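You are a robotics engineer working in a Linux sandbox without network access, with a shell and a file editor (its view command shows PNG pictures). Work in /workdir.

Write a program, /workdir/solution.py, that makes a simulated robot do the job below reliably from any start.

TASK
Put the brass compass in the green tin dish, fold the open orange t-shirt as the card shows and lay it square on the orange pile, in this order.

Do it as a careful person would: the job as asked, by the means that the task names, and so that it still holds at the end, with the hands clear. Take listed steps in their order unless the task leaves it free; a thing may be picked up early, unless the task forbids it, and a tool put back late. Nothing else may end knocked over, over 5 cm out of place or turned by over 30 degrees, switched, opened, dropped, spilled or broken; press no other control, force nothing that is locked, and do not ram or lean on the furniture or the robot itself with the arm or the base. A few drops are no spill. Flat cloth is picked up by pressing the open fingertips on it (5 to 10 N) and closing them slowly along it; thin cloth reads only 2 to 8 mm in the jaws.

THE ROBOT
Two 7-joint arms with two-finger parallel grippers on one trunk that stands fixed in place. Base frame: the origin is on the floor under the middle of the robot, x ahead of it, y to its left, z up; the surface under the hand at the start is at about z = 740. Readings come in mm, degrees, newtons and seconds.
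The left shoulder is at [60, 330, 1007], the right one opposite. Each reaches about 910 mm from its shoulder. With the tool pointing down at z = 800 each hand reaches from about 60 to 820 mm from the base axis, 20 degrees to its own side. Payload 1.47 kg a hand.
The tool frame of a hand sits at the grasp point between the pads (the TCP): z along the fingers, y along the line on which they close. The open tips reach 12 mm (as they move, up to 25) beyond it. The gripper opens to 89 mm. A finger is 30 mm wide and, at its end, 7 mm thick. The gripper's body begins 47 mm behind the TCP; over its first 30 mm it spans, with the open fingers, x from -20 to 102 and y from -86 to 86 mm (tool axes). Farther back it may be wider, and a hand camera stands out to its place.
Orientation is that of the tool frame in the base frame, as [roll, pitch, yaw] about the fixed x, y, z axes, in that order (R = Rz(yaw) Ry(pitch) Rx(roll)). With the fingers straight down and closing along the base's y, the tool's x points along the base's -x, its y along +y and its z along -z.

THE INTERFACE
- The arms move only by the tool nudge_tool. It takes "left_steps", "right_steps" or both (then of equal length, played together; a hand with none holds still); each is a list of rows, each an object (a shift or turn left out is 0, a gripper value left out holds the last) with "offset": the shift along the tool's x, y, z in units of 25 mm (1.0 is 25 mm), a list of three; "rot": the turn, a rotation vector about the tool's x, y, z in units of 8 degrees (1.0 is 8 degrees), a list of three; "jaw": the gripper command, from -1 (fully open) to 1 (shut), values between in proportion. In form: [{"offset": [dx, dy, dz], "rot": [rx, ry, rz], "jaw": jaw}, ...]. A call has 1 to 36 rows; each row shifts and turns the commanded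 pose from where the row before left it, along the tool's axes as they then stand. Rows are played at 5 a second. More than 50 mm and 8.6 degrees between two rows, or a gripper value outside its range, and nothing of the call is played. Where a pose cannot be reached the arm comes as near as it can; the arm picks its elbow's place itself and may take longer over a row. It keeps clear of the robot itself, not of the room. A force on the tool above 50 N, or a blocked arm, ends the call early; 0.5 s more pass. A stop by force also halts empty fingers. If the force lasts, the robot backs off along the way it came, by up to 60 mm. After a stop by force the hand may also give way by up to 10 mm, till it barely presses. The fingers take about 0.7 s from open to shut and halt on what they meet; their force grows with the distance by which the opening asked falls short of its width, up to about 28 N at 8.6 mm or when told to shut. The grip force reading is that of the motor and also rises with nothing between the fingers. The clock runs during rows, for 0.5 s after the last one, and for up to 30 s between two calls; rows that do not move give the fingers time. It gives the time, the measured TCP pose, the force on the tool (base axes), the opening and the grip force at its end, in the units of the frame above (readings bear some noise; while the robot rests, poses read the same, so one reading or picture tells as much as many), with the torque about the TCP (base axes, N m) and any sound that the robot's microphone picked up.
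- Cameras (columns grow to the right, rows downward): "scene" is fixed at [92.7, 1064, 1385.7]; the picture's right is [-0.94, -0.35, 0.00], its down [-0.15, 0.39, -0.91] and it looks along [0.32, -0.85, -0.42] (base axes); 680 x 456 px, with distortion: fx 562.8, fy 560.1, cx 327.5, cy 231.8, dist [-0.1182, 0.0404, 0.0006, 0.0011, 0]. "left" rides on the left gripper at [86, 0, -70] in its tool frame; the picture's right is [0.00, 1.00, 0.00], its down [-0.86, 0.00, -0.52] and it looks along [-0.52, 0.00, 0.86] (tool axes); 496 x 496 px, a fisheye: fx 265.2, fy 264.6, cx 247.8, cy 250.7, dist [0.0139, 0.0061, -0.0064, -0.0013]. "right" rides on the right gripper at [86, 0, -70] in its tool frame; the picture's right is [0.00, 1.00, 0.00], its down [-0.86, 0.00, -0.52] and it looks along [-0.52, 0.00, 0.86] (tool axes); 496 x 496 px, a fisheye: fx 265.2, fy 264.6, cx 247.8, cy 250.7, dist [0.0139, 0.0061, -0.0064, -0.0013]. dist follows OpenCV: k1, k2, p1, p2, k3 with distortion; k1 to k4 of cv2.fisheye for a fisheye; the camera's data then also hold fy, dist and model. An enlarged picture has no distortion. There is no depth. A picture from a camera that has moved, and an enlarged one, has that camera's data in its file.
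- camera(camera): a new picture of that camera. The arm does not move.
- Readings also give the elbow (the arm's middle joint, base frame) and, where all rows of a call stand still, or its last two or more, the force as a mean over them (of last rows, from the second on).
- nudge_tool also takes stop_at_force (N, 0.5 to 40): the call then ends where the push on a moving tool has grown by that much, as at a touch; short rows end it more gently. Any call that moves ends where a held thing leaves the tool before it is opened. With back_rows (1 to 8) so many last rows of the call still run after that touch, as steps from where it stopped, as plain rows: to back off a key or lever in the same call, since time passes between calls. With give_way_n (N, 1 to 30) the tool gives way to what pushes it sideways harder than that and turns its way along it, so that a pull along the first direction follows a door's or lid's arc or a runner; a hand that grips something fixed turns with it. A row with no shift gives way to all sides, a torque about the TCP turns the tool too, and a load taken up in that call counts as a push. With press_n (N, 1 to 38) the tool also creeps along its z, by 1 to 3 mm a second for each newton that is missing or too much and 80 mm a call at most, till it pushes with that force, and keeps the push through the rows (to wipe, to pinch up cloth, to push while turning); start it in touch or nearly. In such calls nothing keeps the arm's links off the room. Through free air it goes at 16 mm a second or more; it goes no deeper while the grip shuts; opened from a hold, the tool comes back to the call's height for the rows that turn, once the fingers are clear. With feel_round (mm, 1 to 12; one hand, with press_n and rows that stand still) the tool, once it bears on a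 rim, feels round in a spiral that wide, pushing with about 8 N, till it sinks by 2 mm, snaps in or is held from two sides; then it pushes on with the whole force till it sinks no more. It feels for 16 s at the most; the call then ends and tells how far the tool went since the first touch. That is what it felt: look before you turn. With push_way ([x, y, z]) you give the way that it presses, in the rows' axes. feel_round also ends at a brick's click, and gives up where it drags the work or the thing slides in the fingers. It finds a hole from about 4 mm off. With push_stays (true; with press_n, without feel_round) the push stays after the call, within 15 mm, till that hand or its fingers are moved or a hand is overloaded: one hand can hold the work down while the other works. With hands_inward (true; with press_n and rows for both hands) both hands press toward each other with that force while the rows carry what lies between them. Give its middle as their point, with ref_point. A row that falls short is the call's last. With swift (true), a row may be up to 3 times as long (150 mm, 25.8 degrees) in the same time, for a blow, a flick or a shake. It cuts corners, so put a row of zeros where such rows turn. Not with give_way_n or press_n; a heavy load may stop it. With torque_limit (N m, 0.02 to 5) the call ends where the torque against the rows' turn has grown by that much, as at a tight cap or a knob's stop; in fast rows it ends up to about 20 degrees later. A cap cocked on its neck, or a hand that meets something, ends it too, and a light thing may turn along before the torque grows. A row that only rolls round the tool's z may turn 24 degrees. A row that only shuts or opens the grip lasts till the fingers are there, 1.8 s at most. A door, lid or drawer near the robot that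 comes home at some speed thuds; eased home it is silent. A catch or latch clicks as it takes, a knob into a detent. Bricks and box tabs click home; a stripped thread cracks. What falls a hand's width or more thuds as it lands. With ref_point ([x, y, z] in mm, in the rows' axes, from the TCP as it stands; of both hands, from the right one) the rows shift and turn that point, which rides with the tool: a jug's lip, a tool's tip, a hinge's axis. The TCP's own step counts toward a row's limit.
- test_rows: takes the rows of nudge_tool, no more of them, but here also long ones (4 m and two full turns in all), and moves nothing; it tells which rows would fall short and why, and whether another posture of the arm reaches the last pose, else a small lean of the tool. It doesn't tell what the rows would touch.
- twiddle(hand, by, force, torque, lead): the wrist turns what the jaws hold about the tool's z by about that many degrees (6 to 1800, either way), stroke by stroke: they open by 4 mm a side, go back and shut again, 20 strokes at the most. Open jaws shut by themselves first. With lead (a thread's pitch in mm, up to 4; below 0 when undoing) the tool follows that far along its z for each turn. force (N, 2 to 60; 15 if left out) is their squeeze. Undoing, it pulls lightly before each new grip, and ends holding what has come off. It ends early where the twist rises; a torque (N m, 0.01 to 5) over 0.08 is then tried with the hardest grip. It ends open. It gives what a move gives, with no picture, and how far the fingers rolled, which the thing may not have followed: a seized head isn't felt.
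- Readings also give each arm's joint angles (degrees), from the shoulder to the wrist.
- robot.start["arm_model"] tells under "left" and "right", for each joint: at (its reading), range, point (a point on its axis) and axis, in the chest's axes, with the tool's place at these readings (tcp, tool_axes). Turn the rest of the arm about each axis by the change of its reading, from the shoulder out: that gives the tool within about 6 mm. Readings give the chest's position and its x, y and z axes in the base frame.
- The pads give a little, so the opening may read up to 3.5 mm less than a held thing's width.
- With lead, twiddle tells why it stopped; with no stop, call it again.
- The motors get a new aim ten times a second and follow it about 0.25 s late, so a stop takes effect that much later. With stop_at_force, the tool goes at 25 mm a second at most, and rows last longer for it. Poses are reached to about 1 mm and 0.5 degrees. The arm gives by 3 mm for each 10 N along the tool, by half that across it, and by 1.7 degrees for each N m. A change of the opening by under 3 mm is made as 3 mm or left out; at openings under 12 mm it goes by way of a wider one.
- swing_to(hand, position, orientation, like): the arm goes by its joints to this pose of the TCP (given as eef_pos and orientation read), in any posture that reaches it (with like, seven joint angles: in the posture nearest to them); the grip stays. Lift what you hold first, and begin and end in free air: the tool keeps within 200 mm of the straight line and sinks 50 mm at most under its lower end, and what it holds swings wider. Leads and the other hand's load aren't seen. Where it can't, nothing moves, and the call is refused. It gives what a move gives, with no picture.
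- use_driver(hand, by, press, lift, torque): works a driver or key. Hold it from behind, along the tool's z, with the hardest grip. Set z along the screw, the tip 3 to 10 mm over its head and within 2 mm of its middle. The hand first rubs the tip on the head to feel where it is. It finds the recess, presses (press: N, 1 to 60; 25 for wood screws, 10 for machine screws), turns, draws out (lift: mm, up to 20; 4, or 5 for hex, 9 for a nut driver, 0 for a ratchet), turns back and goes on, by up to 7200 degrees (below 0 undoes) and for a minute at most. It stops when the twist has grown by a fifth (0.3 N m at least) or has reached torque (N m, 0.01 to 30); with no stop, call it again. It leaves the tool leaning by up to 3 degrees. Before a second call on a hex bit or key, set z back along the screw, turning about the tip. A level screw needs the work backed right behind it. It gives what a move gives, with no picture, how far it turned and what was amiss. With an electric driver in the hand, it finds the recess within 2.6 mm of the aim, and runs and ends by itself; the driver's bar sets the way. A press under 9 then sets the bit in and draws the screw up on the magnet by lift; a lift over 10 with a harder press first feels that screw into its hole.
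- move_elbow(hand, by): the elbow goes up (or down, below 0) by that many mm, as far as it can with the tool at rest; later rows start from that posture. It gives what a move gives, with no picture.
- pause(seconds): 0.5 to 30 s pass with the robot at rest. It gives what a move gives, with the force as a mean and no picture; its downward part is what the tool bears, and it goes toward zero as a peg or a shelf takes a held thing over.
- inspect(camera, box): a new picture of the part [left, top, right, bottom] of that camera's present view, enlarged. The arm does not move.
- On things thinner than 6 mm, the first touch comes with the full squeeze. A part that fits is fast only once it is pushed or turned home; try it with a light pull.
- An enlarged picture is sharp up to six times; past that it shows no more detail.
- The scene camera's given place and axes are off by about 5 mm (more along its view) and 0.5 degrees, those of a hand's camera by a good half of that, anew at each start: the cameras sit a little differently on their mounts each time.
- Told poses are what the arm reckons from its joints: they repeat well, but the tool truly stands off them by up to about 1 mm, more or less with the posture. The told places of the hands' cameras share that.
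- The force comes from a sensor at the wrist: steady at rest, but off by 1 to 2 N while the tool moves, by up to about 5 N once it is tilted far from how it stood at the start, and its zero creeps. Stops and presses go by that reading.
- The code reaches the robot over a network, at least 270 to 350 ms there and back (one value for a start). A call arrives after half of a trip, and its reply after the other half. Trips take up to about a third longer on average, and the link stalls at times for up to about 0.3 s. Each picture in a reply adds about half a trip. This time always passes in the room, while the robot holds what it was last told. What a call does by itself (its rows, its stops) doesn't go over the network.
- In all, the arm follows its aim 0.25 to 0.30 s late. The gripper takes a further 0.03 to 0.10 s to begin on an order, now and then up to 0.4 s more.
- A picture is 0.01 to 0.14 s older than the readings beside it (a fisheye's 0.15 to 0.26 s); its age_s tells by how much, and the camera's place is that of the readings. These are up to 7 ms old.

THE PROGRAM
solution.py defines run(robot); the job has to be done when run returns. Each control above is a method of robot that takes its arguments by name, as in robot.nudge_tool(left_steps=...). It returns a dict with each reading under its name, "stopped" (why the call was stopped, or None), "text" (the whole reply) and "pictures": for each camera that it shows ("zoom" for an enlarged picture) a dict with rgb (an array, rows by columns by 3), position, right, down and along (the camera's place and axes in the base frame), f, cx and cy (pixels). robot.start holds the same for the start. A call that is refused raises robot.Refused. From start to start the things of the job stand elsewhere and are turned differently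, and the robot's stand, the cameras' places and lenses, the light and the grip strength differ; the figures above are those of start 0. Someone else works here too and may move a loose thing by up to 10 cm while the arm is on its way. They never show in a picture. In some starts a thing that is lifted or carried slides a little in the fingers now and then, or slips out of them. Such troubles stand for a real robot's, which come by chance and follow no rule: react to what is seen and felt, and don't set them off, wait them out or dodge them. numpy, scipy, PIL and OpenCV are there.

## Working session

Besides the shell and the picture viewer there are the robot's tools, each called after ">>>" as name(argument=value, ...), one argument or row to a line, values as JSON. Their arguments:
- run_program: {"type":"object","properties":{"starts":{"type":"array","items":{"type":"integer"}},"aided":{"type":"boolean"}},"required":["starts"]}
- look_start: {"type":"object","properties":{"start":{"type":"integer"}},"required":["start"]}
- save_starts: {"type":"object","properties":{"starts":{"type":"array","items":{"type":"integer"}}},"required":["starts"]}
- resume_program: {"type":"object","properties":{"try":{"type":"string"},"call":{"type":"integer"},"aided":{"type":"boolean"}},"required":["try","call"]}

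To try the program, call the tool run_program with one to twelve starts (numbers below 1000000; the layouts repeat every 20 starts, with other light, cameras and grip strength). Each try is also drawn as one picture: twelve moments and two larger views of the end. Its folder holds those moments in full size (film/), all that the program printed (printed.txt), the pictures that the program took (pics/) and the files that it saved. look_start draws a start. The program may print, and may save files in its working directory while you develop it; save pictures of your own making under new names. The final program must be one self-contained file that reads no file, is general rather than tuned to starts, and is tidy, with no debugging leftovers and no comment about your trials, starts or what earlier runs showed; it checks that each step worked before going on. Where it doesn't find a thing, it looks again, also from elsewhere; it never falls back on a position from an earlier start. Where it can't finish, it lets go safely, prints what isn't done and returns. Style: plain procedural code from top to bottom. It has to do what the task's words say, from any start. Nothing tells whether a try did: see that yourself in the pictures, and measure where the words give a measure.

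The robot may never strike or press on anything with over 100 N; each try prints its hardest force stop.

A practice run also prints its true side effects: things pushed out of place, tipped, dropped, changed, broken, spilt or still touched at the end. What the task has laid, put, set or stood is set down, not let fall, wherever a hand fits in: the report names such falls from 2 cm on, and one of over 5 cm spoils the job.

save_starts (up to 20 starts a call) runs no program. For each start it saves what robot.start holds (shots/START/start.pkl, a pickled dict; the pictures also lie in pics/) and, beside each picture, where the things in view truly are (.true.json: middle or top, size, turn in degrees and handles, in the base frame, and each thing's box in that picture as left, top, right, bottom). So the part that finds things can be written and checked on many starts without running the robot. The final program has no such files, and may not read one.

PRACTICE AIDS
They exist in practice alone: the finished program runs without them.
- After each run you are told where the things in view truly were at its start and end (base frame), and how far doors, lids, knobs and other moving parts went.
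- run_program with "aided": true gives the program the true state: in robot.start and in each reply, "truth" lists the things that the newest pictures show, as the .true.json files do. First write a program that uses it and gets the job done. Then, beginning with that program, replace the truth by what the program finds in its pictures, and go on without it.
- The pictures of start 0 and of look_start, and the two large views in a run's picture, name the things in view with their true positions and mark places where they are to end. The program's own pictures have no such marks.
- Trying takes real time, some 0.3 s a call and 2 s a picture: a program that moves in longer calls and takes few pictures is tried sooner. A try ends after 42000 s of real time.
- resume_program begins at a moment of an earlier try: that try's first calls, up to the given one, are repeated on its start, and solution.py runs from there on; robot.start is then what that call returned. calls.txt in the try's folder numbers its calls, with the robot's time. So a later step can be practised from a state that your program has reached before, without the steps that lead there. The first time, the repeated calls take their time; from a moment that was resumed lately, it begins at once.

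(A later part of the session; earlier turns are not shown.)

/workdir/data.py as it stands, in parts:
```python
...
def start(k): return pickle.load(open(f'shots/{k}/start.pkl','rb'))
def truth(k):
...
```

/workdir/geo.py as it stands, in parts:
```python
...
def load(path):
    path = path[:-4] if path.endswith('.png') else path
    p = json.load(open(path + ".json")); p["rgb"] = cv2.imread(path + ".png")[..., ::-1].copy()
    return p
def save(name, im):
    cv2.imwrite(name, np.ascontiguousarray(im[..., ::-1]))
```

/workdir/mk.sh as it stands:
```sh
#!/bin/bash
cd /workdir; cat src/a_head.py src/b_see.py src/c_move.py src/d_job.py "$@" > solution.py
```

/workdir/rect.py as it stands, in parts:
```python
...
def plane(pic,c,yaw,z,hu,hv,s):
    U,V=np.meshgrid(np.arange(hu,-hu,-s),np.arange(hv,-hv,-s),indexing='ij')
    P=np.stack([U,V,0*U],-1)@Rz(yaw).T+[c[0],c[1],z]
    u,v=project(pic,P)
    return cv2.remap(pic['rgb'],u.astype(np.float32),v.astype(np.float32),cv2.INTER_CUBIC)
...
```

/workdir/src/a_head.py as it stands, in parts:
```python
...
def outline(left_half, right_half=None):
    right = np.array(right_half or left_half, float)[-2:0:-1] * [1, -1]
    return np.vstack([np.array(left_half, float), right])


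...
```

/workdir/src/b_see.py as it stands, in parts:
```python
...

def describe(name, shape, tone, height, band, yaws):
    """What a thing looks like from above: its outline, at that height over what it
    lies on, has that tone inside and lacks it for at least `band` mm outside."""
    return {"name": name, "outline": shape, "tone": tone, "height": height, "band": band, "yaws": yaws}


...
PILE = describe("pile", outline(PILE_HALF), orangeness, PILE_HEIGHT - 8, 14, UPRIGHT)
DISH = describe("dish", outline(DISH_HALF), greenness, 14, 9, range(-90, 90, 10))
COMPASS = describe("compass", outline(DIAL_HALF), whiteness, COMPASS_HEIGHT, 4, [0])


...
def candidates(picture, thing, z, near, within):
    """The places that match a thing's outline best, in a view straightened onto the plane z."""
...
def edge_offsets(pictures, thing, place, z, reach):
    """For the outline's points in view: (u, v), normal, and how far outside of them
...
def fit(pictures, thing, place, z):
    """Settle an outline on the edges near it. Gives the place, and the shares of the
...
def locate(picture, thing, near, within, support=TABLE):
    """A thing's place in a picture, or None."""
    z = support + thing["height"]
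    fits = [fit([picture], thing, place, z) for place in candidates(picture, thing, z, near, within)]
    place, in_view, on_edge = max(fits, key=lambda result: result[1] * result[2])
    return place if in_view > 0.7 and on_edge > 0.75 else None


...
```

View /workdir/view/a.jpg

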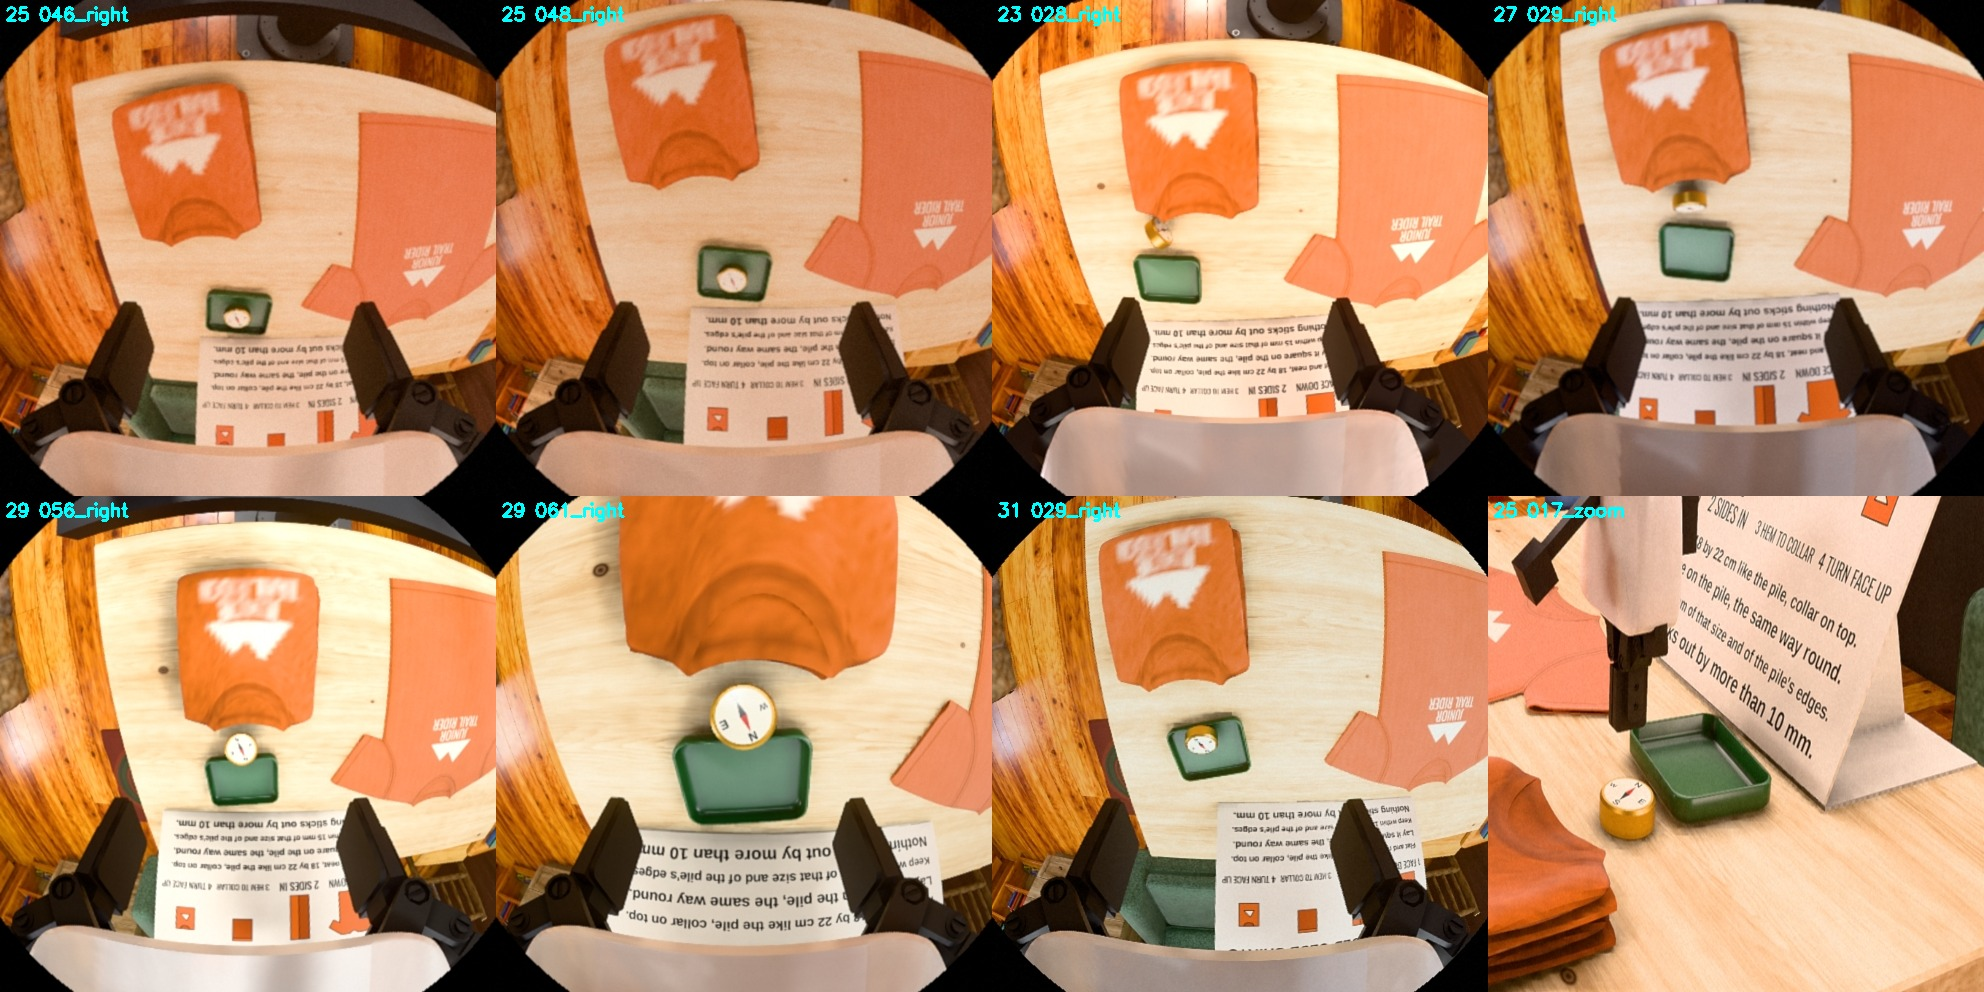

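```bash
cd /workdir; cat data.py geo.py; python3 - <<'E'
import json
for k in (0,3,5):
    T=json.load(open(f'shots/{k}/pics/000_scene.true.json'))['things']
    for t in T:
        if 'compass' in t['name'] or 'dish' in t['name']: print(t)
E
ls runs/010_start25; cat runs/010_start25/printed.txt; ls runs | tr '\n' ' '
```

```text
import pickle,json,numpy as np
KS=list(range(20))+list(range(100,120))
def start(k): return pickle.load(open(f'shots/{k}/start.pkl','rb'))
def truth(k):
    d={}
    for c in ('scene','left','right'):
        for t in json.load(open(f'shots/{k}/pics/000_{c}.true.json'))['things']:
            n=t['name']
            if n=='folded orange t-shirt' and t['centre'][2]<760: n='lower'
            d[n]=t
    c=np.array(d['orange t-shirt']['own_corners']); o=(c[0]+c[1])/2; u=np.array(d['orange t-shirt']['neck'])-o
    d['shirt']=np.array([o[0],o[1],np.degrees(np.arctan2(u[1],u[0]))])
    p=d['folded orange t-shirt']; d['pile']=np.array([*p['centre'][:2],p['yaw']+90])
    p=d['green tin dish']; d['dish']=np.array([*p['centre'][:2],p['yaw']])
    d['compass']=np.array(d['brass compass']['centre'])
    return d
import numpy as np, cv2, json, pickle
def project(pic, P):
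    d = np.asarray(P, float) - np.asarray(pic["position"])
    x, y, z = d @ np.asarray(pic["right"]), d @ np.asarray(pic["down"]), d @ np.asarray(pic["along"])
    k = pic.get("dist")
    if pic.get("model") == "fisheye":
        r = np.hypot(x, y) + 1e-9
        t = np.arctan2(r, z)
        s = t * (1 + k[0]*t**2 + k[1]*t**4 + k[2]*t**6 + k[3]*t**8) / r
        a, b = x*s, y*s
        ok = t < 1.35
    else:
        ok = z > 1
        z = np.maximum(z, 1)
        a, b = x/z, y/z
        if k is not None:
            r2 = a*a+b*b
            ok = ok & (r2 < 1.0)
            g = 1 + k[0]*r2 + k[1]*r2**2 + k[4]*r2**3
            a, b = a*g + 2*k[2]*a*b + k[3]*(r2+2*a*a), b*g + k[2]*(r2+2*b*b) + 2*k[3]*a*b
    u, v = pic["cx"] + pic["f"]*a, pic["cy"] + pic.get("fy", pic["f"])*b
    return np.where(ok, u, -99), np.where(ok, v, -99)
def top(pic, z=742, x0=100, x1=1000, y0=-520, y1=760, s=1.0, grid=True):
    xs = np.arange(x1, x0, -s); ys = np.arange(y1, y0, -s)
    X, Y = np.meshgrid(xs, ys, indexing="ij")
    u, v = project(pic, np.stack([X, Y, np.full_like(X, z)], -1))
    im = cv2.remap(pic["rgb"], u.astype(np.float32), v.astype(np.float32), cv2.INTER_CUBIC)
    if grid:
        for x in range(int(np.ceil(x0/100))*100, int(x1)+1, 100):
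            for y in range(int(np.ceil(y0/100))*100, int(y1)+1, 100):
                cv2.drawMarker(im, (int((y1-y)/s), int((x1-x)/s)), (0,0,255), cv2.MARKER_CROSS, 7, 1)
            cv2.putText(im, str(x), (2, int((x1-x)/s)+4), 0, .4, (0,255,255), 1)
        for y in range(int(np.ceil(y0/100))*100, int(y1)+1, 100):
            cv2.putText(im, str(y), (int((y1-y)/s)-12, 12), 0, .4, (0,255,255), 1)
    return im
def load(path):
    path = path[:-4] if path.endswith('.png') else path
    p = json.load(open(path + ".json")); p["rgb"] = cv2.imread(path + ".png")[..., ::-1].copy()
    return p
def save(name, im):
    cv2.imwrite(name, np.ascontiguousarray(im[..., ::-1]))
{'name': 'brass compass', 'centre': [410.0, -119.0, 791.0], 'size': [50.0, 50.0, 19.0], 'yaw': -60.0, 'tilt': 0, 'foot_top_z': [782.0, 801.0], 'box': [368, 234, 389, 249]}
{'name': 'compass dish', 'top': [671.0, -208.0, 744.0], 'size': [114.0, 94.0], 'yaw': -109.0}
{'name': 'green tin dish', 'centre': [671.0, -208.0, 750.0], 'size': [120.0, 100.0, 20.0], 'yaw': -109.0, 'tilt': 0, 'foot_top_z': [740.0, 760.0], 'box': [268, 214, 320, 242]}
{'name': 'brass compass', 'centre': [445.0, -240.0, 791.0], 'size': [50.0, 50.0, 19.0], 'yaw': -65.0, 'tilt': 0, 'foot_top_z': [782.0, 801.0], 'box': [416, 274, 446, 292]}
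{'name': 'compass dish', 'top': [684.0, -304.0, 744.0], 'size': [114.0, 94.0], 'yaw': -92.0}
{'name': 'green tin dish', 'centre': [684.0, -304.0, 750.0], 'size': [120.0, 100.0, 20.0], 'yaw': -92.0, 'tilt': 0, 'foot_top_z': [740.0, 760.0], 'box': [297, 265, 367, 292]}
{'name': 'brass compass', 'centre': [394.0, -259.0, 791.0], 'size': [50.0, 50.0, 19.0], 'yaw': -59.0, 'tilt': 0, 'foot_top_z': [782.0, 801.0], 'box': [381, 230, 408, 247]}
{'name': 'compass dish', 'top': [669.0, -198.0, 744.0], 'size': [114.0, 94.0], 'yaw': -97.0}
{'name': 'green tin dish', 'centre': [669.0, -198.0, 750.0], 'size': [120.0, 100.0, 20.0], 'yaw': -97.0, 'tilt': 0, 'foot_top_z': [740.0, 760.0], 'box': [206, 246, 277, 279]}
calls.txt
film
film.png
log.txt
pics
printed.txt
solution.py
Not done: put the compass in the dish; fold the t-shirt and lay it square on the pile (the compass was not found).
002_start0 003_start0 004_start0 005_start11 005_start16 005_start8 005_start9 006_start1 006_start10 006_start11 006_start14 006_start16 006_start18 006_start19 006_start2 006_start5 006_start7 006_start8 006_start9 007_start0 007_start1 007_start10 007_start12 007_start13 007_start14 007_start17 007_start2 007_start3 007_start4 008_start0 008_start1 008_start12 008_start14 008_start19 008_start3 008_start4 008_start6 008_start8 008_start9 010_start20 010_start21 010_start22 010_start23 010_start25 010_start27 010_start29 010_start31 010_start32 010_start34 010_start35 010_start38 
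```

```bash
cd /workdir; cat > t5.py <<'E'
import glob,numpy as np,cv2
from geo import *
from rect import plane,grid
from data import *
L=[('25','046_right',(674,-199),754),('25','048_right',(674,-199),754),('23','028_right',(590,-310),764),('27','029_right',(548,-250),764),('29','056_right',(530,-191),760),('29','061_right',(530,-191),760),('31','029_right',(610,-235),760),('25','028_right',(590,-215),750),('25','031_right',(590,-215),750)]
ims=[];ms=[]
def brass(rgb):
    rgb=rgb.astype(float); r,g,b=rgb[...,0],rgb[...,1],rgb[...,2]
    return np.minimum((g/(r+1)-0.62)*4,np.minimum((g-b)/(r+10)-0.33,(r-g)/(r+10)*4))
def add(pic,c,z):
    im=plane(pic,c,0,z,70,70,.7); ims.append(im)
    m=brass(im); ms.append(np.dstack([np.clip(m*600+128,0,255).astype(np.uint8)]*2+[(m>0).astype(np.uint8)*255]))
for s,n,c,z in L: add(load(f'runs/010_start{s}/pics/{n}.png'),c,z)
for s in (20,21,22,23,27,29,31,32,34):
    add(load(f'runs/010_start{s}/pics/007_right.png') if glob.glob(f'runs/010_start{s}/pics/007_right.png') else load(sorted(glob.glob(f'runs/010_start{s}/pics/*_right.png'))[2]),truth(s%20)['compass'],791)
for k in range(100,109): add(start(k)['pictures']['right'],truth(k)['compass'],791)
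save('view/a.jpg',np.vstack([np.vstack([np.hstack(ims[i:i+9]),np.hstack(ms[i:i+9])]) for i in (0,9,18)]))
E
python3 t5.py
```

```text
(no output)
```

View /workdir/view/a.jpg

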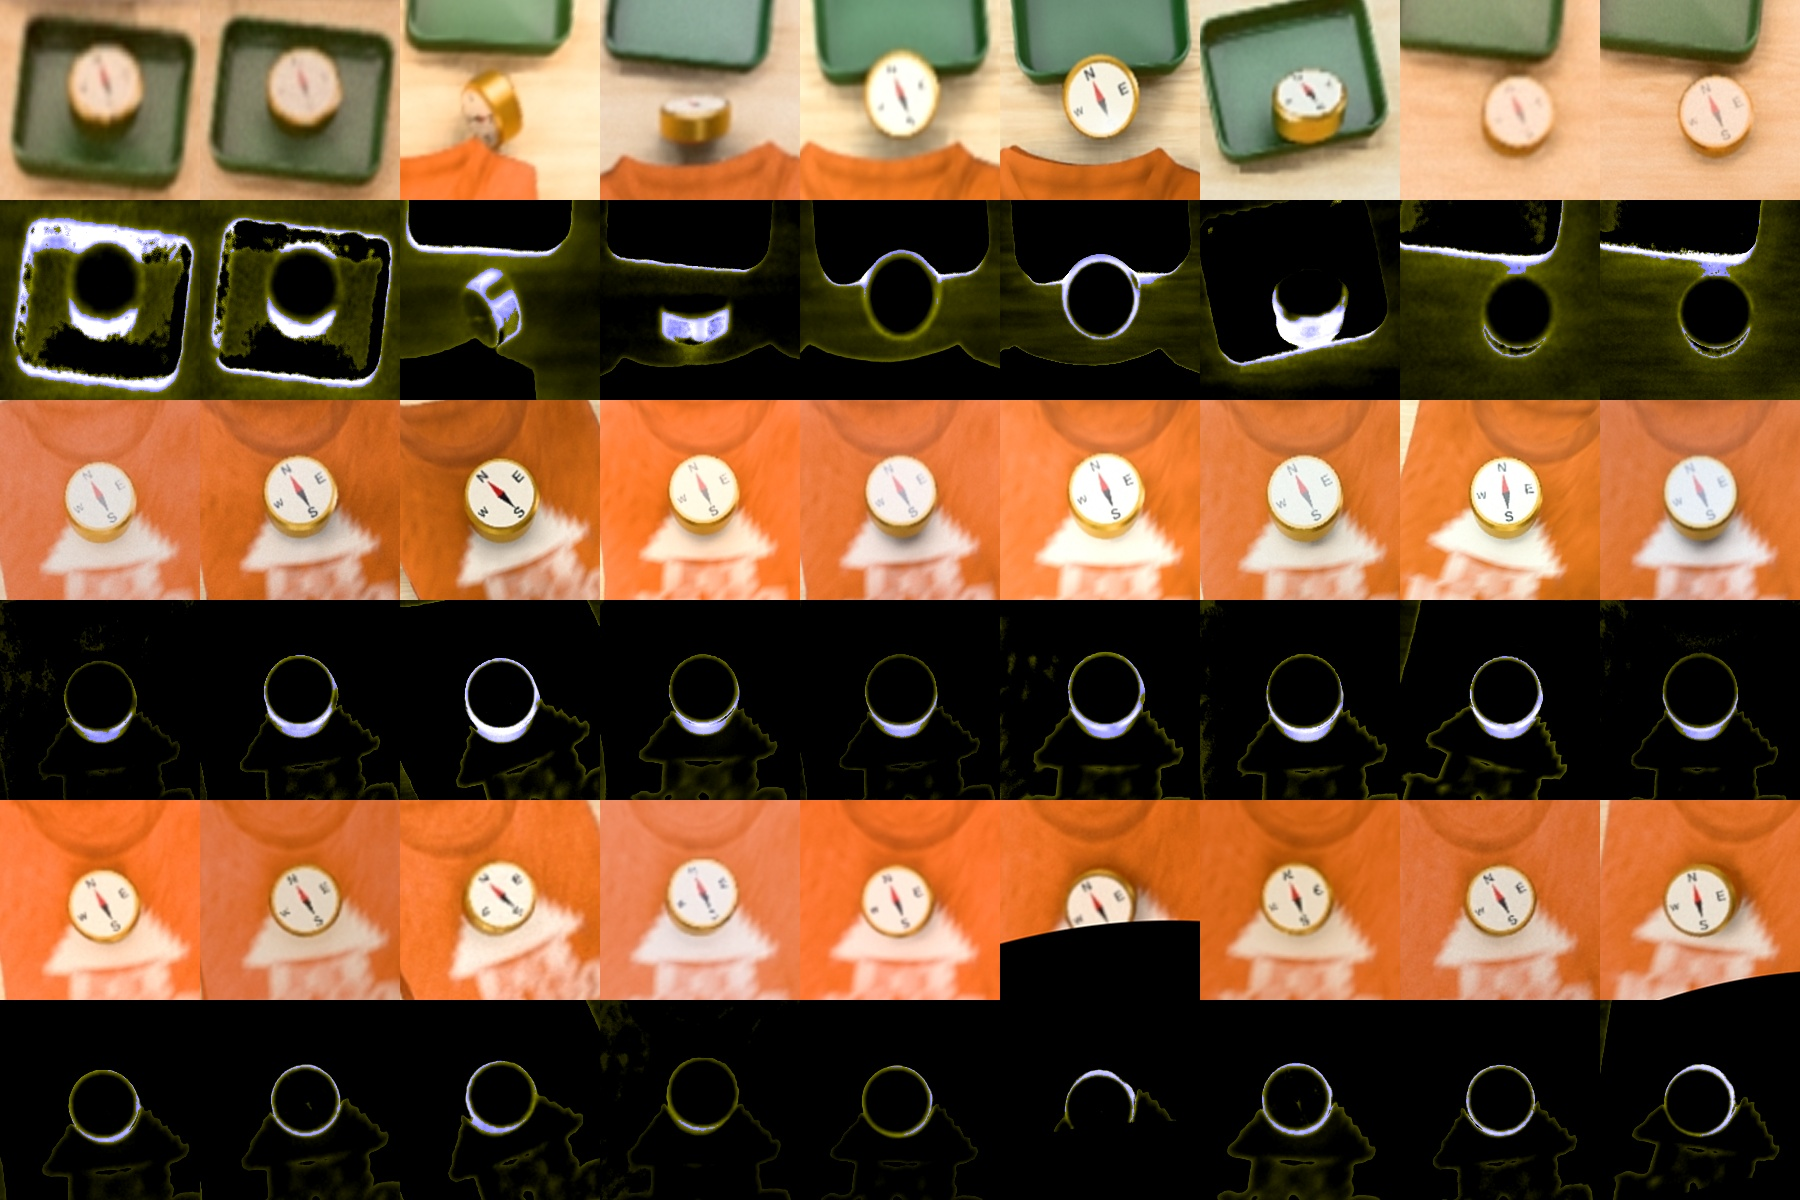

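```bash
cd /workdir; cat > t6.py <<'E'
import glob,numpy as np,cv2,sys
from geo import load
exec(open('src/a_head.py').read()+open('src/b_see.py').read())
for s,n,c in [('25','046_right',(674,-199)),('25','048_right',(674,-199)),('25','051_right',(674,-199)),('29','056_right',(530,-191)),('29','061_right',(530,-191)),('31','029_right',(610,-235))]:
    p=load(f'runs/010_start{s}/pics/{n}.png')
    for z in (761,765,775):
        cs=candidates(p,COMPASS,z,(530,-220),290)
        print(s,n,z,np.round(cs[0]),[np.round(fit([p],COMPASS,q,z)[2],2) for q in cs], end=' | ')
        pl,a,b=fit([p],COMPASS,(*c,0),z); print(np.round(pl),a,round(b,2),edge_offsets([p],COMPASS,pl,z,6)[2][::4])
    print('dish',[np.round(fit([p],DISH,q,754)[1:],2) for q in candidates(p,DISH,754,(550,-180),330)][:2])
E
python3 t6.py
```

```text
25 046_right 761 [ 679. -203.    0.] [np.float64(0.56), np.float64(0.21), np.float64(0.35), np.float64(0.1), np.float64(0.19)] | [ 678. -202.    1.] 1.0 0.58 [ 2.  4.  2. nan  2.  4.  4.  4.  2. nan  4.  2.]
25 046_right 765 [ 675. -201.    0.] [np.float64(0.69), np.float64(0.25), np.float64(0.38), np.float64(0.1), np.float64(0.19)] | [ 678. -202.   -3.] 1.0 0.71 [4. 6. 2. 0. 0. 1. 1. 1. 0. 0. 5. 4.]
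25 046_right 775 [ 665. -201.    0.] [np.float64(0.85), np.float64(0.25), np.float64(0.35), np.float64(0.17), np.float64(0.42)] | [ 666. -201.   -4.] 1.0 0.85 [ 2.  5.  1. -1.  1.  2.  1.  1.  0. -1.  4.  2.]
dish [array([1.  , 0.79]), array([1.  , 0.14])]
25 048_right 761 [ 679. -201.    0.] [np.float64(0.65), np.float64(0.15), np.float64(0.08), np.float64(0.21), np.float64(0.35)] | [ 680. -200.    2.] 1.0 0.85 [ 6.  2.  1.  0.  0.  1.  1.  2.  2.  1. nan  4.]
25 048_right 765 [ 677. -201.    0.] [np.float64(0.77), np.float64(0.15), np.float64(0.1), np.float64(0.19), np.float64(0.35)] | [ 678. -201.    3.] 1.0 0.81 [ 6.  3.  2.  0.  0.  0.  0.  1.  1.  1. nan  3.]
25 048_right 775 [ 669. -200.    0.] [np.float64(0.85), np.float64(0.23), np.float64(0.1), np.float64(0.19), np.float64(0.38)] | [ 669. -200.    1.] 1.0 0.85 [ 4.  1.  1.  0.  0.  1.  1.  2.  1.  0. nan  2.]
dish [array([1., 1.]), array([1.  , 0.39])]
25 051_right 761 [ 679. -203.    0.] [np.float64(0.6), np.float64(0.1), np.float64(0.25), np.float64(0.1), np.float64(0.31)] | [ 680. -202.    4.] 1.0 0.58 [ 6.  1.  4.  1.  0.  3.  3.  3.  3.  1. nan  3.]
25 051_right 765 [ 675. -201.    0.] [np.float64(0.65), np.float64(0.12), np.float64(0.25), np.float64(0.12), np.float64(0.35)] | [ 678. -202.   -3.] 1.0 0.62 [nan  6.  3.  0.  0.  0.  1.  0.  2.  1. nan  4.]
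25 051_right 775 [ 665. -199.    0.] [np.float64(0.79), np.float64(0.17), np.float64(0.23), np.float64(0.15), np.float64(0.35)] | [ 667. -199.   -6.] 1.0 0.77 [ 6.  6.  2.  0.  0.  1.  0.  2.  1.  0. nan  3.]
dish [array([1.  , 0.87]), array([1.  , 0.21])]
29 056_right 761 [ 529. -192.    0.] [np.float64(0.69), np.float64(0.38), np.float64(0.33), np.float64(0.31), np.float64(0.33)] | [ 528. -191.   -1.] 1.0 0.71 [ 0.  0.  0.  1.  5. nan nan  6.  6.  1.  0.  0.]
29 056_right 765 [ 534. -192.    0.] [np.float64(0.71), np.float64(0.42), np.float64(0.38), np.float64(0.29), np.float64(0.31)] | [ 526. -191.   -1.] 1.0 0.65 [ 1.  0.  0.  1.  5.  6. nan  6.  6.  1. -1.  1.]
29 056_right 775 [ 526. -191.    0.] [np.float64(0.75), np.float64(0.46), np.float64(0.23), np.float64(0.35), np.float64(0.35)] | [ 528. -191.   -5.] 1.0 0.77 [ 6.  5.  1.  1. -1.  0.  0.  0.  3.  0.  3.  6.]
dish [array([1.  , 0.89]), array([1.  , 0.34])]
29 061_right 761 [ 531. -191.    0.] [np.float64(0.73), np.float64(0.38), np.float64(0.4), np.float64(0.28), np.float64(0.48)] | [ 527. -191.    3.] 1.0 0.77 [1. 0. 0. 1. 3. 6. 6. 6. 3. 1. 0. 0.]
29 061_right 765 [ 529. -191.    0.] [np.float64(0.83), np.float64(0.4), np.float64(0.38), np.float64(0.3), np.float64(0.35)] | [ 531. -191.   -1.] 1.0 0.79 [6. 4. 2. 1. 0. 1. 1. 1. 5. 1. 2. 5.]
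29 061_right 775 [ 525. -191.    0.] [np.float64(0.98), np.float64(0.44), np.float64(0.34), np.float64(0.42), np.float64(0.42)] | [ 524. -191.   -1.] 1.0 0.96 [ 3.  1.  0. -1.  0.  1.  1.  1.  4.  0.  0.  2.]
dish [array([1.  , 0.79]), array([1.  , 0.37])]
31 029_right 761 [ 621. -241.    0.] [np.float64(0.56), np.float64(0.38), np.float64(0.4), np.float64(0.35), np.float64(0.35)] | [ 610. -241.   -1.] 1.0 0.69 [nan -3.  1.  1.  1. -1. -2.  1.  2. -2. -6. nan]
31 029_right 765 [ 618. -240.    0.] [np.float64(0.54), np.float64(0.44), np.float64(0.38), np.float64(0.38), np.float64(0.31)] | [ 608. -241.   -2.] 1.0 0.69 [nan -3.  1.  1.  1. -1. -2.  1.  1. -3. -6. nan]
31 029_right 775 [ 613. -239.    0.] [np.float64(0.52), np.float64(0.5), np.float64(0.38), np.float64(0.44), np.float64(0.27)] | [ 612. -238.    5.] 1.0 0.5 [-1.  5.  1. -2. nan nan nan nan -6.  0.  1.  0.]
dish [array([1.  , 0.94]), array([1.  , 0.29])]
```

>>> save_starts(
  starts=[200,201,202,203,204,205,206,207,208,209,210,211,212,213,214,215,216,217,218,219],
)

```text
shots/200: start.pkl, pics/000_scene.true.json, pics/000_right.true.json, pics/000_left.true.json
shots/201: start.pkl, pics/000_scene.true.json, pics/000_right.true.json, pics/000_left.true.json
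shots/202: start.pkl, pics/000_scene.true.json, pics/000_right.true.json, pics/000_left.true.json
shots/203: start.pkl, pics/000_scene.true.json, pics/000_right.true.json, pics/000_left.true.json
shots/204: start.pkl, pics/000_scene.true.json, pics/000_right.true.json, pics/000_left.true.json
shots/205: start.pkl, pics/000_scene.true.json, pics/000_right.true.json, pics/000_left.true.json
shots/206: start.pkl, pics/000_scene.true.json, pics/000_right.true.json, pics/000_left.true.json
shots/207: start.pkl, pics/000_scene.true.json, pics/000_right.true.json, pics/000_left.true.json
shots/208: start.pkl, pics/000_scene.true.json, pics/000_right.true.json, pics/000_left.true.json
shots/209: start.pkl, pics/000_scene.true.json, pics/000_right.true.json, pics/000_left.true.json
shots/210: start.pkl, pics/000_scene.true.json, pics/000_right.true.json, pics/000_left.true.json
shots/211: start.pkl, pics/000_scene.true.json, pics/000_right.true.json, pics/000_left.true.json
shots/212: start.pkl, pics/000_scene.true.json, pics/000_right.true.json, pics/000_left.true.json
shots/213: start.pkl, pics/000_scene.true.json, pics/000_right.true.json, pics/000_left.true.json
shots/214: start.pkl, pics/000_scene.true.json, pics/000_right.true.json, pics/000_left.true.json
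shots/215: start.pkl, pics/000_scene.true.json, pics/000_right.true.json, pics/000_left.true.json
shots/216: start.pkl, pics/000_scene.true.json, pics/000_right.true.json, pics/000_left.true.json
shots/217: start.pkl, pics/000_scene.true.json, pics/000_right.true.json, pics/000_left.true.json
shots/218: start.pkl, pics/000_scene.true.json, pics/000_right.true.json, pics/000_left.true.json
shots/219: start.pkl, pics/000_scene.true.json, pics/000_right.true.json, pics/000_left.true.json
```

>>> save_starts(
  starts=[220,221,222,223,224,225,226,227,228,229,230,231,232,233,234,235,236,237,238,239],
)

```text
shots/220: start.pkl, pics/000_scene.true.json, pics/000_right.true.json, pics/000_left.true.json
shots/221: start.pkl, pics/000_scene.true.json, pics/000_right.true.json, pics/000_left.true.json
shots/222: start.pkl, pics/000_scene.true.json, pics/000_right.true.json, pics/000_left.true.json
shots/223: start.pkl, pics/000_scene.true.json, pics/000_right.true.json, pics/000_left.true.json
shots/224: start.pkl, pics/000_scene.true.json, pics/000_right.true.json, pics/000_left.true.json
shots/225: start.pkl, pics/000_scene.true.json, pics/000_right.true.json, pics/000_left.true.json
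shots/226: start.pkl, pics/000_scene.true.json, pics/000_right.true.json, pics/000_left.true.json
shots/227: start.pkl, pics/000_scene.true.json, pics/000_right.true.json, pics/000_left.true.json
shots/228: start.pkl, pics/000_scene.true.json, pics/000_right.true.json, pics/000_left.true.json
shots/229: start.pkl, pics/000_scene.true.json, pics/000_right.true.json, pics/000_left.true.json
shots/230: start.pkl, pics/000_scene.true.json, pics/000_right.true.json, pics/000_left.true.json
shots/231: start.pkl, pics/000_scene.true.json, pics/000_right.true.json, pics/000_left.true.json
shots/232: start.pkl, pics/000_scene.true.json, pics/000_right.true.json, pics/000_left.true.json
shots/233: start.pkl, pics/000_scene.true.json, pics/000_right.true.json, pics/000_left.true.json
shots/234: start.pkl, pics/000_scene.true.json, pics/000_right.true.json, pics/000_left.true.json
shots/235: start.pkl, pics/000_scene.true.json, pics/000_right.true.json, pics/000_left.true.json
shots/236: start.pkl, pics/000_scene.true.json, pics/000_right.true.json, pics/000_left.true.json
shots/237: start.pkl, pics/000_scene.true.json, pics/000_right.true.json, pics/000_left.true.json
shots/238: start.pkl, pics/000_scene.true.json, pics/000_right.true.json, pics/000_left.true.json
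shots/239: start.pkl, pics/000_scene.true.json, pics/000_right.true.json, pics/000_left.true.json
```

```bash
cd /workdir; cat t2.py t3.py
```

```text
import time
from data import *
exec(open('src/a_head.py').read()+open('src/b_see.py').read())
def dbg(p,thing,z,near=(500,50),within=480):
    f=[fit([p],thing,c,z) for c in candidates(p,thing,z,near,within)]
    return sorted(f,key=lambda x:-x[1]*x[2])
E={}
for k in KS:
    s=start(k)['pictures']; t=truth(k)
    for n,cam,th,sup,tr in [('shirt','left',OPEN_SHIRT,740,t['shirt']),('pile','right',PILE,740,t['pile']),('dishR','right',DISH,740,t['dish']+[0,0,90]),('dishL','left',DISH,740,t['dish']+[0,0,90]),('comp','right',COMPASS,782,t['compass']*[1,1,0]),
        ('xhalf','left',HALF_SHIRT,740,t['shirt']),('xstrip','left',STRIP,740,t['shirt']),('xcompT','right',COMPASS,740,t['compass']*[1,1,0])]:
        t0=time.time(); f=dbg(s[cam],th,sup+th['height']); dt=time.time()-t0
        e=f[0][0]-tr
        oth=[x[1]*x[2] for x in f if np.linalg.norm(x[0][:2]-f[0][0][:2])>20]+[0]
        E.setdefault(n,[]).append([*e,f[0][1],f[0][2],max(oth),dt,k])
np.set_printoptions(suppress=True,linewidth=200,precision=2)
for n,v in E.items():
    v=np.array(v); ok=(v[:,3]>.7)&(v[:,4]>.75); print(n,'found',ok.sum(),'not',v[~ok,-1] if n[0]!='x' else v[:,4].max())
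    if ok.any(): print('  mean',v[ok].mean(0)[:-1],'sd',v[ok].std(0)[:3],'\n  min',v[ok].min(0)[:-1],'max',v[ok].max(0)[:-1])
from data import *; from rect import *
exec(open('src/a_head.py').read().replace('FOLD_V = 85','FOLD_V = 90')+open('src/b_see.py').read())
np.set_printoptions(suppress=True,linewidth=200,precision=2)
def dbg(p,thing,z,near=(500,50),within=480):
    f=[fit([p],thing,c,z) for c in candidates(p,thing,z,near,within)]
    return max(f,key=lambda x:x[1]*x[2])
for d in runs(8):
    k=int(d.split('start')[1]); fs=sorted(glob.glob(d+'/pics/*_left.png')); t=truth(k); o=[]
    for i in (1,2):
        p=load(fs[i]); o.append(np.array([dbg(p,th,740+th['height'])[2] for th in (OPEN_SHIRT,HALF_SHIRT,STRIP)]))
    f=dbg(p,COMPASS,763,t['dish'],60); p=load(sorted(glob.glob(d+'/pics/*_right.png'))[-1]); g=dbg(p,COMPASS,763,t['dish'],60); h=dbg(p,DISH,754)
    print(k,*o,'compL',(f[0]-t['dish'])[:2],np.array(f[1:]),'compR',(g[0]-t['dish'])[:2],np.array(g[1:]),'dish',(h[0]-t['dish'])[:2],np.array(h[1:]))
```

```bash
cd /workdir; sed -i 's/^KS=.*/KS=list(range(20))+list(range(100,120))+list(range(200,240))/' data.py; sed -i 's/DIAL_HALF = .*/DIAL_HALF = [(-23 * np.cos(a), 23 * np.sin(a)) for a in np.linspace(0, np.pi, 13)]/' src/a_head.py; time python3 t2.py; python3 t6.py | grep -v '775\|765'
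```

```text
shirt found 80 not []
  mean [ 0.2  -0.4  -0.07  0.96  0.99  0.25  0.22] sd [2.72 2.64 0.21] 
  min [-5.49 -6.55 -0.46  0.71  0.91  0.    0.14] max [5.61 7.98 0.5  1.   1.   0.33 0.39]
pile found 68 not [  1.   9.  14.  19. 105. 108. 118. 200. 214. 217. 222. 229.]
  mean [0.46 0.45 0.16 0.98 1.   0.53 0.16] sd [2.44 2.28 0.43] 
  min [-5.72 -4.16 -0.61  0.71  1.    0.43  0.1 ] max [6.7  5.46 1.1  1.   1.   0.6  0.22]
dishR found 80 not []
  mean [-0.29 -1.32  0.02  1.    0.99  0.26  0.16] sd [2.91 2.47 0.47] 
  min [-8.29 -6.97 -1.17  1.    0.76  0.    0.11] max [7.75 3.72 1.51 1.   1.   0.52 0.24]
dishL found 70 not [  4.   6.   7. 100. 106. 113. 200. 216. 217. 230.]
  mean [-0.23 -3.24  0.53  0.99  0.88  0.33  0.16] sd [3.81 5.99 0.9 ] 
  min [ -8.78 -19.6   -1.77   0.79   0.76   0.     0.11] max [ 9.51 10.96  2.76  1.    1.    0.56  0.23]
comp found 73 not [  1.  14. 105. 200. 214. 217. 229.]
  mean [-0.31 -0.74 -0.08  1.    1.    0.38  0.46] sd [2.38 2.2  1.47] 
  min [-6.09 -5.03 -5.31  1.    0.81  0.19  0.39] max [5.27 4.42 3.63 1.   1.   0.5  0.58]
xhalf found 0 not 0.7062146892655368
xstrip found 0 not 0.5512820512820513
xcompT found 51 not 1.0
  mean [ 2.69 -3.15  0.23  1.    0.97  0.4   0.46] sd [7.   7.66 1.42] 
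  min [-13.12 -16.6   -3.42   1.     0.78   0.31   0.34] max [16.11 16.3   4.81  1.    1.    0.5   0.63]
25 046_right 761 [ 679. -203.    0.] [np.float64(0.79), np.float64(0.38), np.float64(0.24), np.float64(0.12), np.float64(0.21)] | [ 680. -202.   -5.] 1.0 0.83 [ 2.  3.  3.  1. nan  0.  1.  1.  2.  2.  2.  1.  0. -1. nan  3.  1.  1.]
dish [array([1.  , 0.79]), array([1.  , 0.14])]
25 048_right 761 [ 679. -201.    0.] [np.float64(0.88), np.float64(0.17), np.float64(0.1), np.float64(0.19), np.float64(0.33)] | [ 679. -201.   -0.] 1.0 0.88 [ 4.  1.  2.  1.  0.  0.  0.  1.  2.  1.  2.  2.  0.  0. nan nan  1.  2.]
dish [array([1., 1.]), array([1.  , 0.39])]
25 051_right 761 [ 679. -203.    0.] [np.float64(0.74), np.float64(0.11), np.float64(0.12), np.float64(0.22), np.float64(0.28)] | [ 681. -203.    9.] 1.0 0.78 [ 5.  2.  5.  5.  1.  0.  0.  0.  1.  2.  1.  1.  1.  0.  0. nan nan  2.]
dish [array([1.  , 0.87]), array([1.  , 0.21])]
29 056_right 761 [ 534. -192.    0.] [np.float64(0.76), np.float64(0.47), np.float64(0.33), np.float64(0.31), np.float64(0.28)] | [ 529. -191.    0.] 1.0 0.68 [ 1.  1.  0. -1. -1.  0.  3.  4.  6.  6.  6.  6.  5.  1. -1. -1.  0.  1.]
dish [array([1.  , 0.89]), array([1.  , 0.34])]
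29 061_right 761 [ 531. -191.    0.] [np.float64(0.9), np.float64(0.38), np.float64(0.44), np.float64(0.39), np.float64(0.31)] | [ 531. -191.   -0.] 1.0 0.94 [4. 3. 2. 1. 0. 0. 0. 1. 2. 2. 2. 1. 5. 0. 0. 1. 2. 3.]
dish [array([1.  , 0.79]), array([1.  , 0.37])]
31 029_right 761 [ 622. -241.    0.] [np.float64(0.49), np.float64(0.38), np.float64(0.44), np.float64(0.38), np.float64(0.26)] | [ 609. -242.    4.] 1.0 0.6 [nan nan -4. -1. -3.  1.  2.  0. -1. -2. -1.  1.  1. -1. -6. -6. nan nan]
dish [array([1.  , 0.94]), array([1.  , 0.29])]
real	2m44.644s
user	2m38.131s
sys	0m3.838s
```

```bash
cd /workdir; python3 - <<'E'
s=open('src/a_head.py').read()
s=s.replace("DIAL_HALF =","RIM_HALF = [(-9, 0), (-9, 23), (9, 23), (9, 0)]\nDIAL_HALF =")
open('src/a_head.py','w').write(s)
s=open('src/b_see.py').read()
s=s.replace('''def describe(name, shape, tone, height, band, yaws):
    """What a thing looks like from above: its outline, at that height over what it
    lies on, has that tone inside and lacks it for at least `band` mm outside."""
    return {"name": name, "outline": shape, "tone": tone, "height": height, "band": band, "yaws": yaws}
''','''def brassness(rgb):
    red, green, blue = rgb[..., 0] + 10, rgb[..., 1], rgb[..., 2]
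    return np.clip(np.minimum.reduce([(green - blue) / red - 0.33, 4 * (green / red - 0.59),
                                      (red - 110) / 300]) / 0.08, -2, 2)


def describe(name, shape, tone, height, band, yaws, least=0.75):
    """What a thing looks like from above: its outline, at that height over what it lies on,
    has that tone inside and lacks it for `band` mm outside, along that share of it at least."""
    return {"name": name, "outline": shape, "tone": tone, "height": height, "band": band,
            "yaws": yaws, "least": least}
''')
s=s.replace("range(-90, 90, 10))","range(-90, 90, 10), 0.68)").replace("COMPASS_HEIGHT, 4, [0])\n","COMPASS_HEIGHT, 4, [0], 0.66)\nTIPPED_COMPASS = describe(\"compass\", outline(RIM_HALF), brassness, 36, 6, range(-90, 90, 15), 0.6)\n")
s=s.replace("on_edge > 0.75 else","on_edge > thing[\"least\"] else")
open('src/b_see.py','w').write(s)
E
cat > t7.py <<'E'
import glob,numpy as np,cv2,sys
from geo import load
from data import truth
exec(open('src/a_head.py').read()+open('src/b_see.py').read())
np.set_printoptions(suppress=True,linewidth=200,precision=2)
for s in (23,27,31,29,25,20,32):
    t=truth(s%20); near=(t['pile'][:2]+[100,0]+t['dish'][:2])/2
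    for f in sorted(glob.glob(f'runs/010_start{s}/pics/*_right.png'))[-5:]:
        p=load(f); z=776
        fs=sorted([fit([p],TIPPED_COMPASS,q,z) for q in candidates(p,TIPPED_COMPASS,z,near,130)],key=lambda r:-r[1]*r[2])
        print(s,f[-13:-4],np.round(fs[0][0]),np.array([r[1]*r[2] for r in fs]))
E
python3 t7.py; grep -h "brass compass" runs/010_start23/*.txt | head
```

```text
23 025_right [ 560. -312.  -83.] [0.7  0.6  0.47 0.47 0.35]
23 028_right [ 582. -305.  -59.] [0.82 0.5  0.47 0.35 0.35]
23 031_right [ 581. -305.  -61.] [0.72 0.62 0.53 0.5  0.45]
23 033_right [ 587. -303.  -61.] [0.82 0.78 0.55 0.45 0.35]
23 036_right [ 581. -306.  -65.] [0.72 0.72 0.47 0.45 0.35]
27 026_right [ 525. -244.    6.] [1.   0.5  0.45 0.38 0.2 ]
27 029_right [ 526. -244.    1.] [0.97 0.55 0.42 0.38 0.33]
27 031_right [ 525. -240.    2.] [1.   0.5  0.5  0.35 0.35]
27 034_right [ 526. -248.    8.] [1.   0.53 0.45 0.45 0.3 ]
27 036_right [ 527. -245.    9.] [0.78 0.68 0.47 0.33 0.2 ]
31 026_right [ 581. -242.   14.] [0.82 0.65 0.53 0.5  0.47]
31 029_right [ 582. -241.   13.] [0.78 0.65 0.57 0.5  0.25]
31 031_right [ 581. -239.   10.] [0.88 0.62 0.62 0.47 0.38]
31 034_right [ 582. -245.   13.] [0.88 0.57 0.47 0.42 0.38]
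31 036_right [ 582. -240.    8.] [0.85 0.6  0.53 0.45 0.35]
29 051_right [ 540. -185.   27.] [0.6  0.55 0.53 0.35 0.23]
29 054_right [ 545. -152.  -27.] [0.57 0.55 0.5  0.47 0.47]
29 056_right [ 548. -160.   19.] [0.45 0.42 0.3  0.28 0.2 ]
29 059_right [ 540. -184.   28.] [0.62 0.62 0.45 0.42 0.  ]
29 061_right [ 542. -151.  -24.] [0.57 0.55 0.5  0.5  0.47]
25 046_right [ 608. -165.  -11.] [0.57 0.47 0.47 0.33 0.25]
25 048_right [ 650. -198.  -21.] [0.55 0.42 0.42 0.33 0.28]
25 051_right [ 646. -192.  -22.] [0.57 0.5  0.45 0.42 0.35]
25 053_right [ 651. -212.   34.] [0.5  0.47 0.45 0.42 0.33]
25 056_right [ 647. -202.    7.] [0.47 0.45 0.4  0.4  0.2 ]
20 000_right [ 594. -218.  -18.] [0.7  0.55 0.47 0.42 0.07]
20 005_right [ 606. -168.  -13.] [0.7  0.7  0.62 0.45 0.38]
20 007_right [ 667. -102.    0.] [0. 0. 0. 0. 0.]
20 022_right [ 589. -222.  -14.] [0.68 0.68 0.57 0.38 0.33]
32 000_right [535. -63.  20.] [0.65 0.5  0.35 0.23 0.2 ]
32 005_right [ 559. -123.    0.] [0.47 0.45 0.35 0.2  0.2 ]
32 007_right [ 625. -160.    0.] [0. 0. 0. 0. 0.]
32 023_right [532. -68.  20.] [0.65 0.5  0.5  0.38 0.3 ]
```

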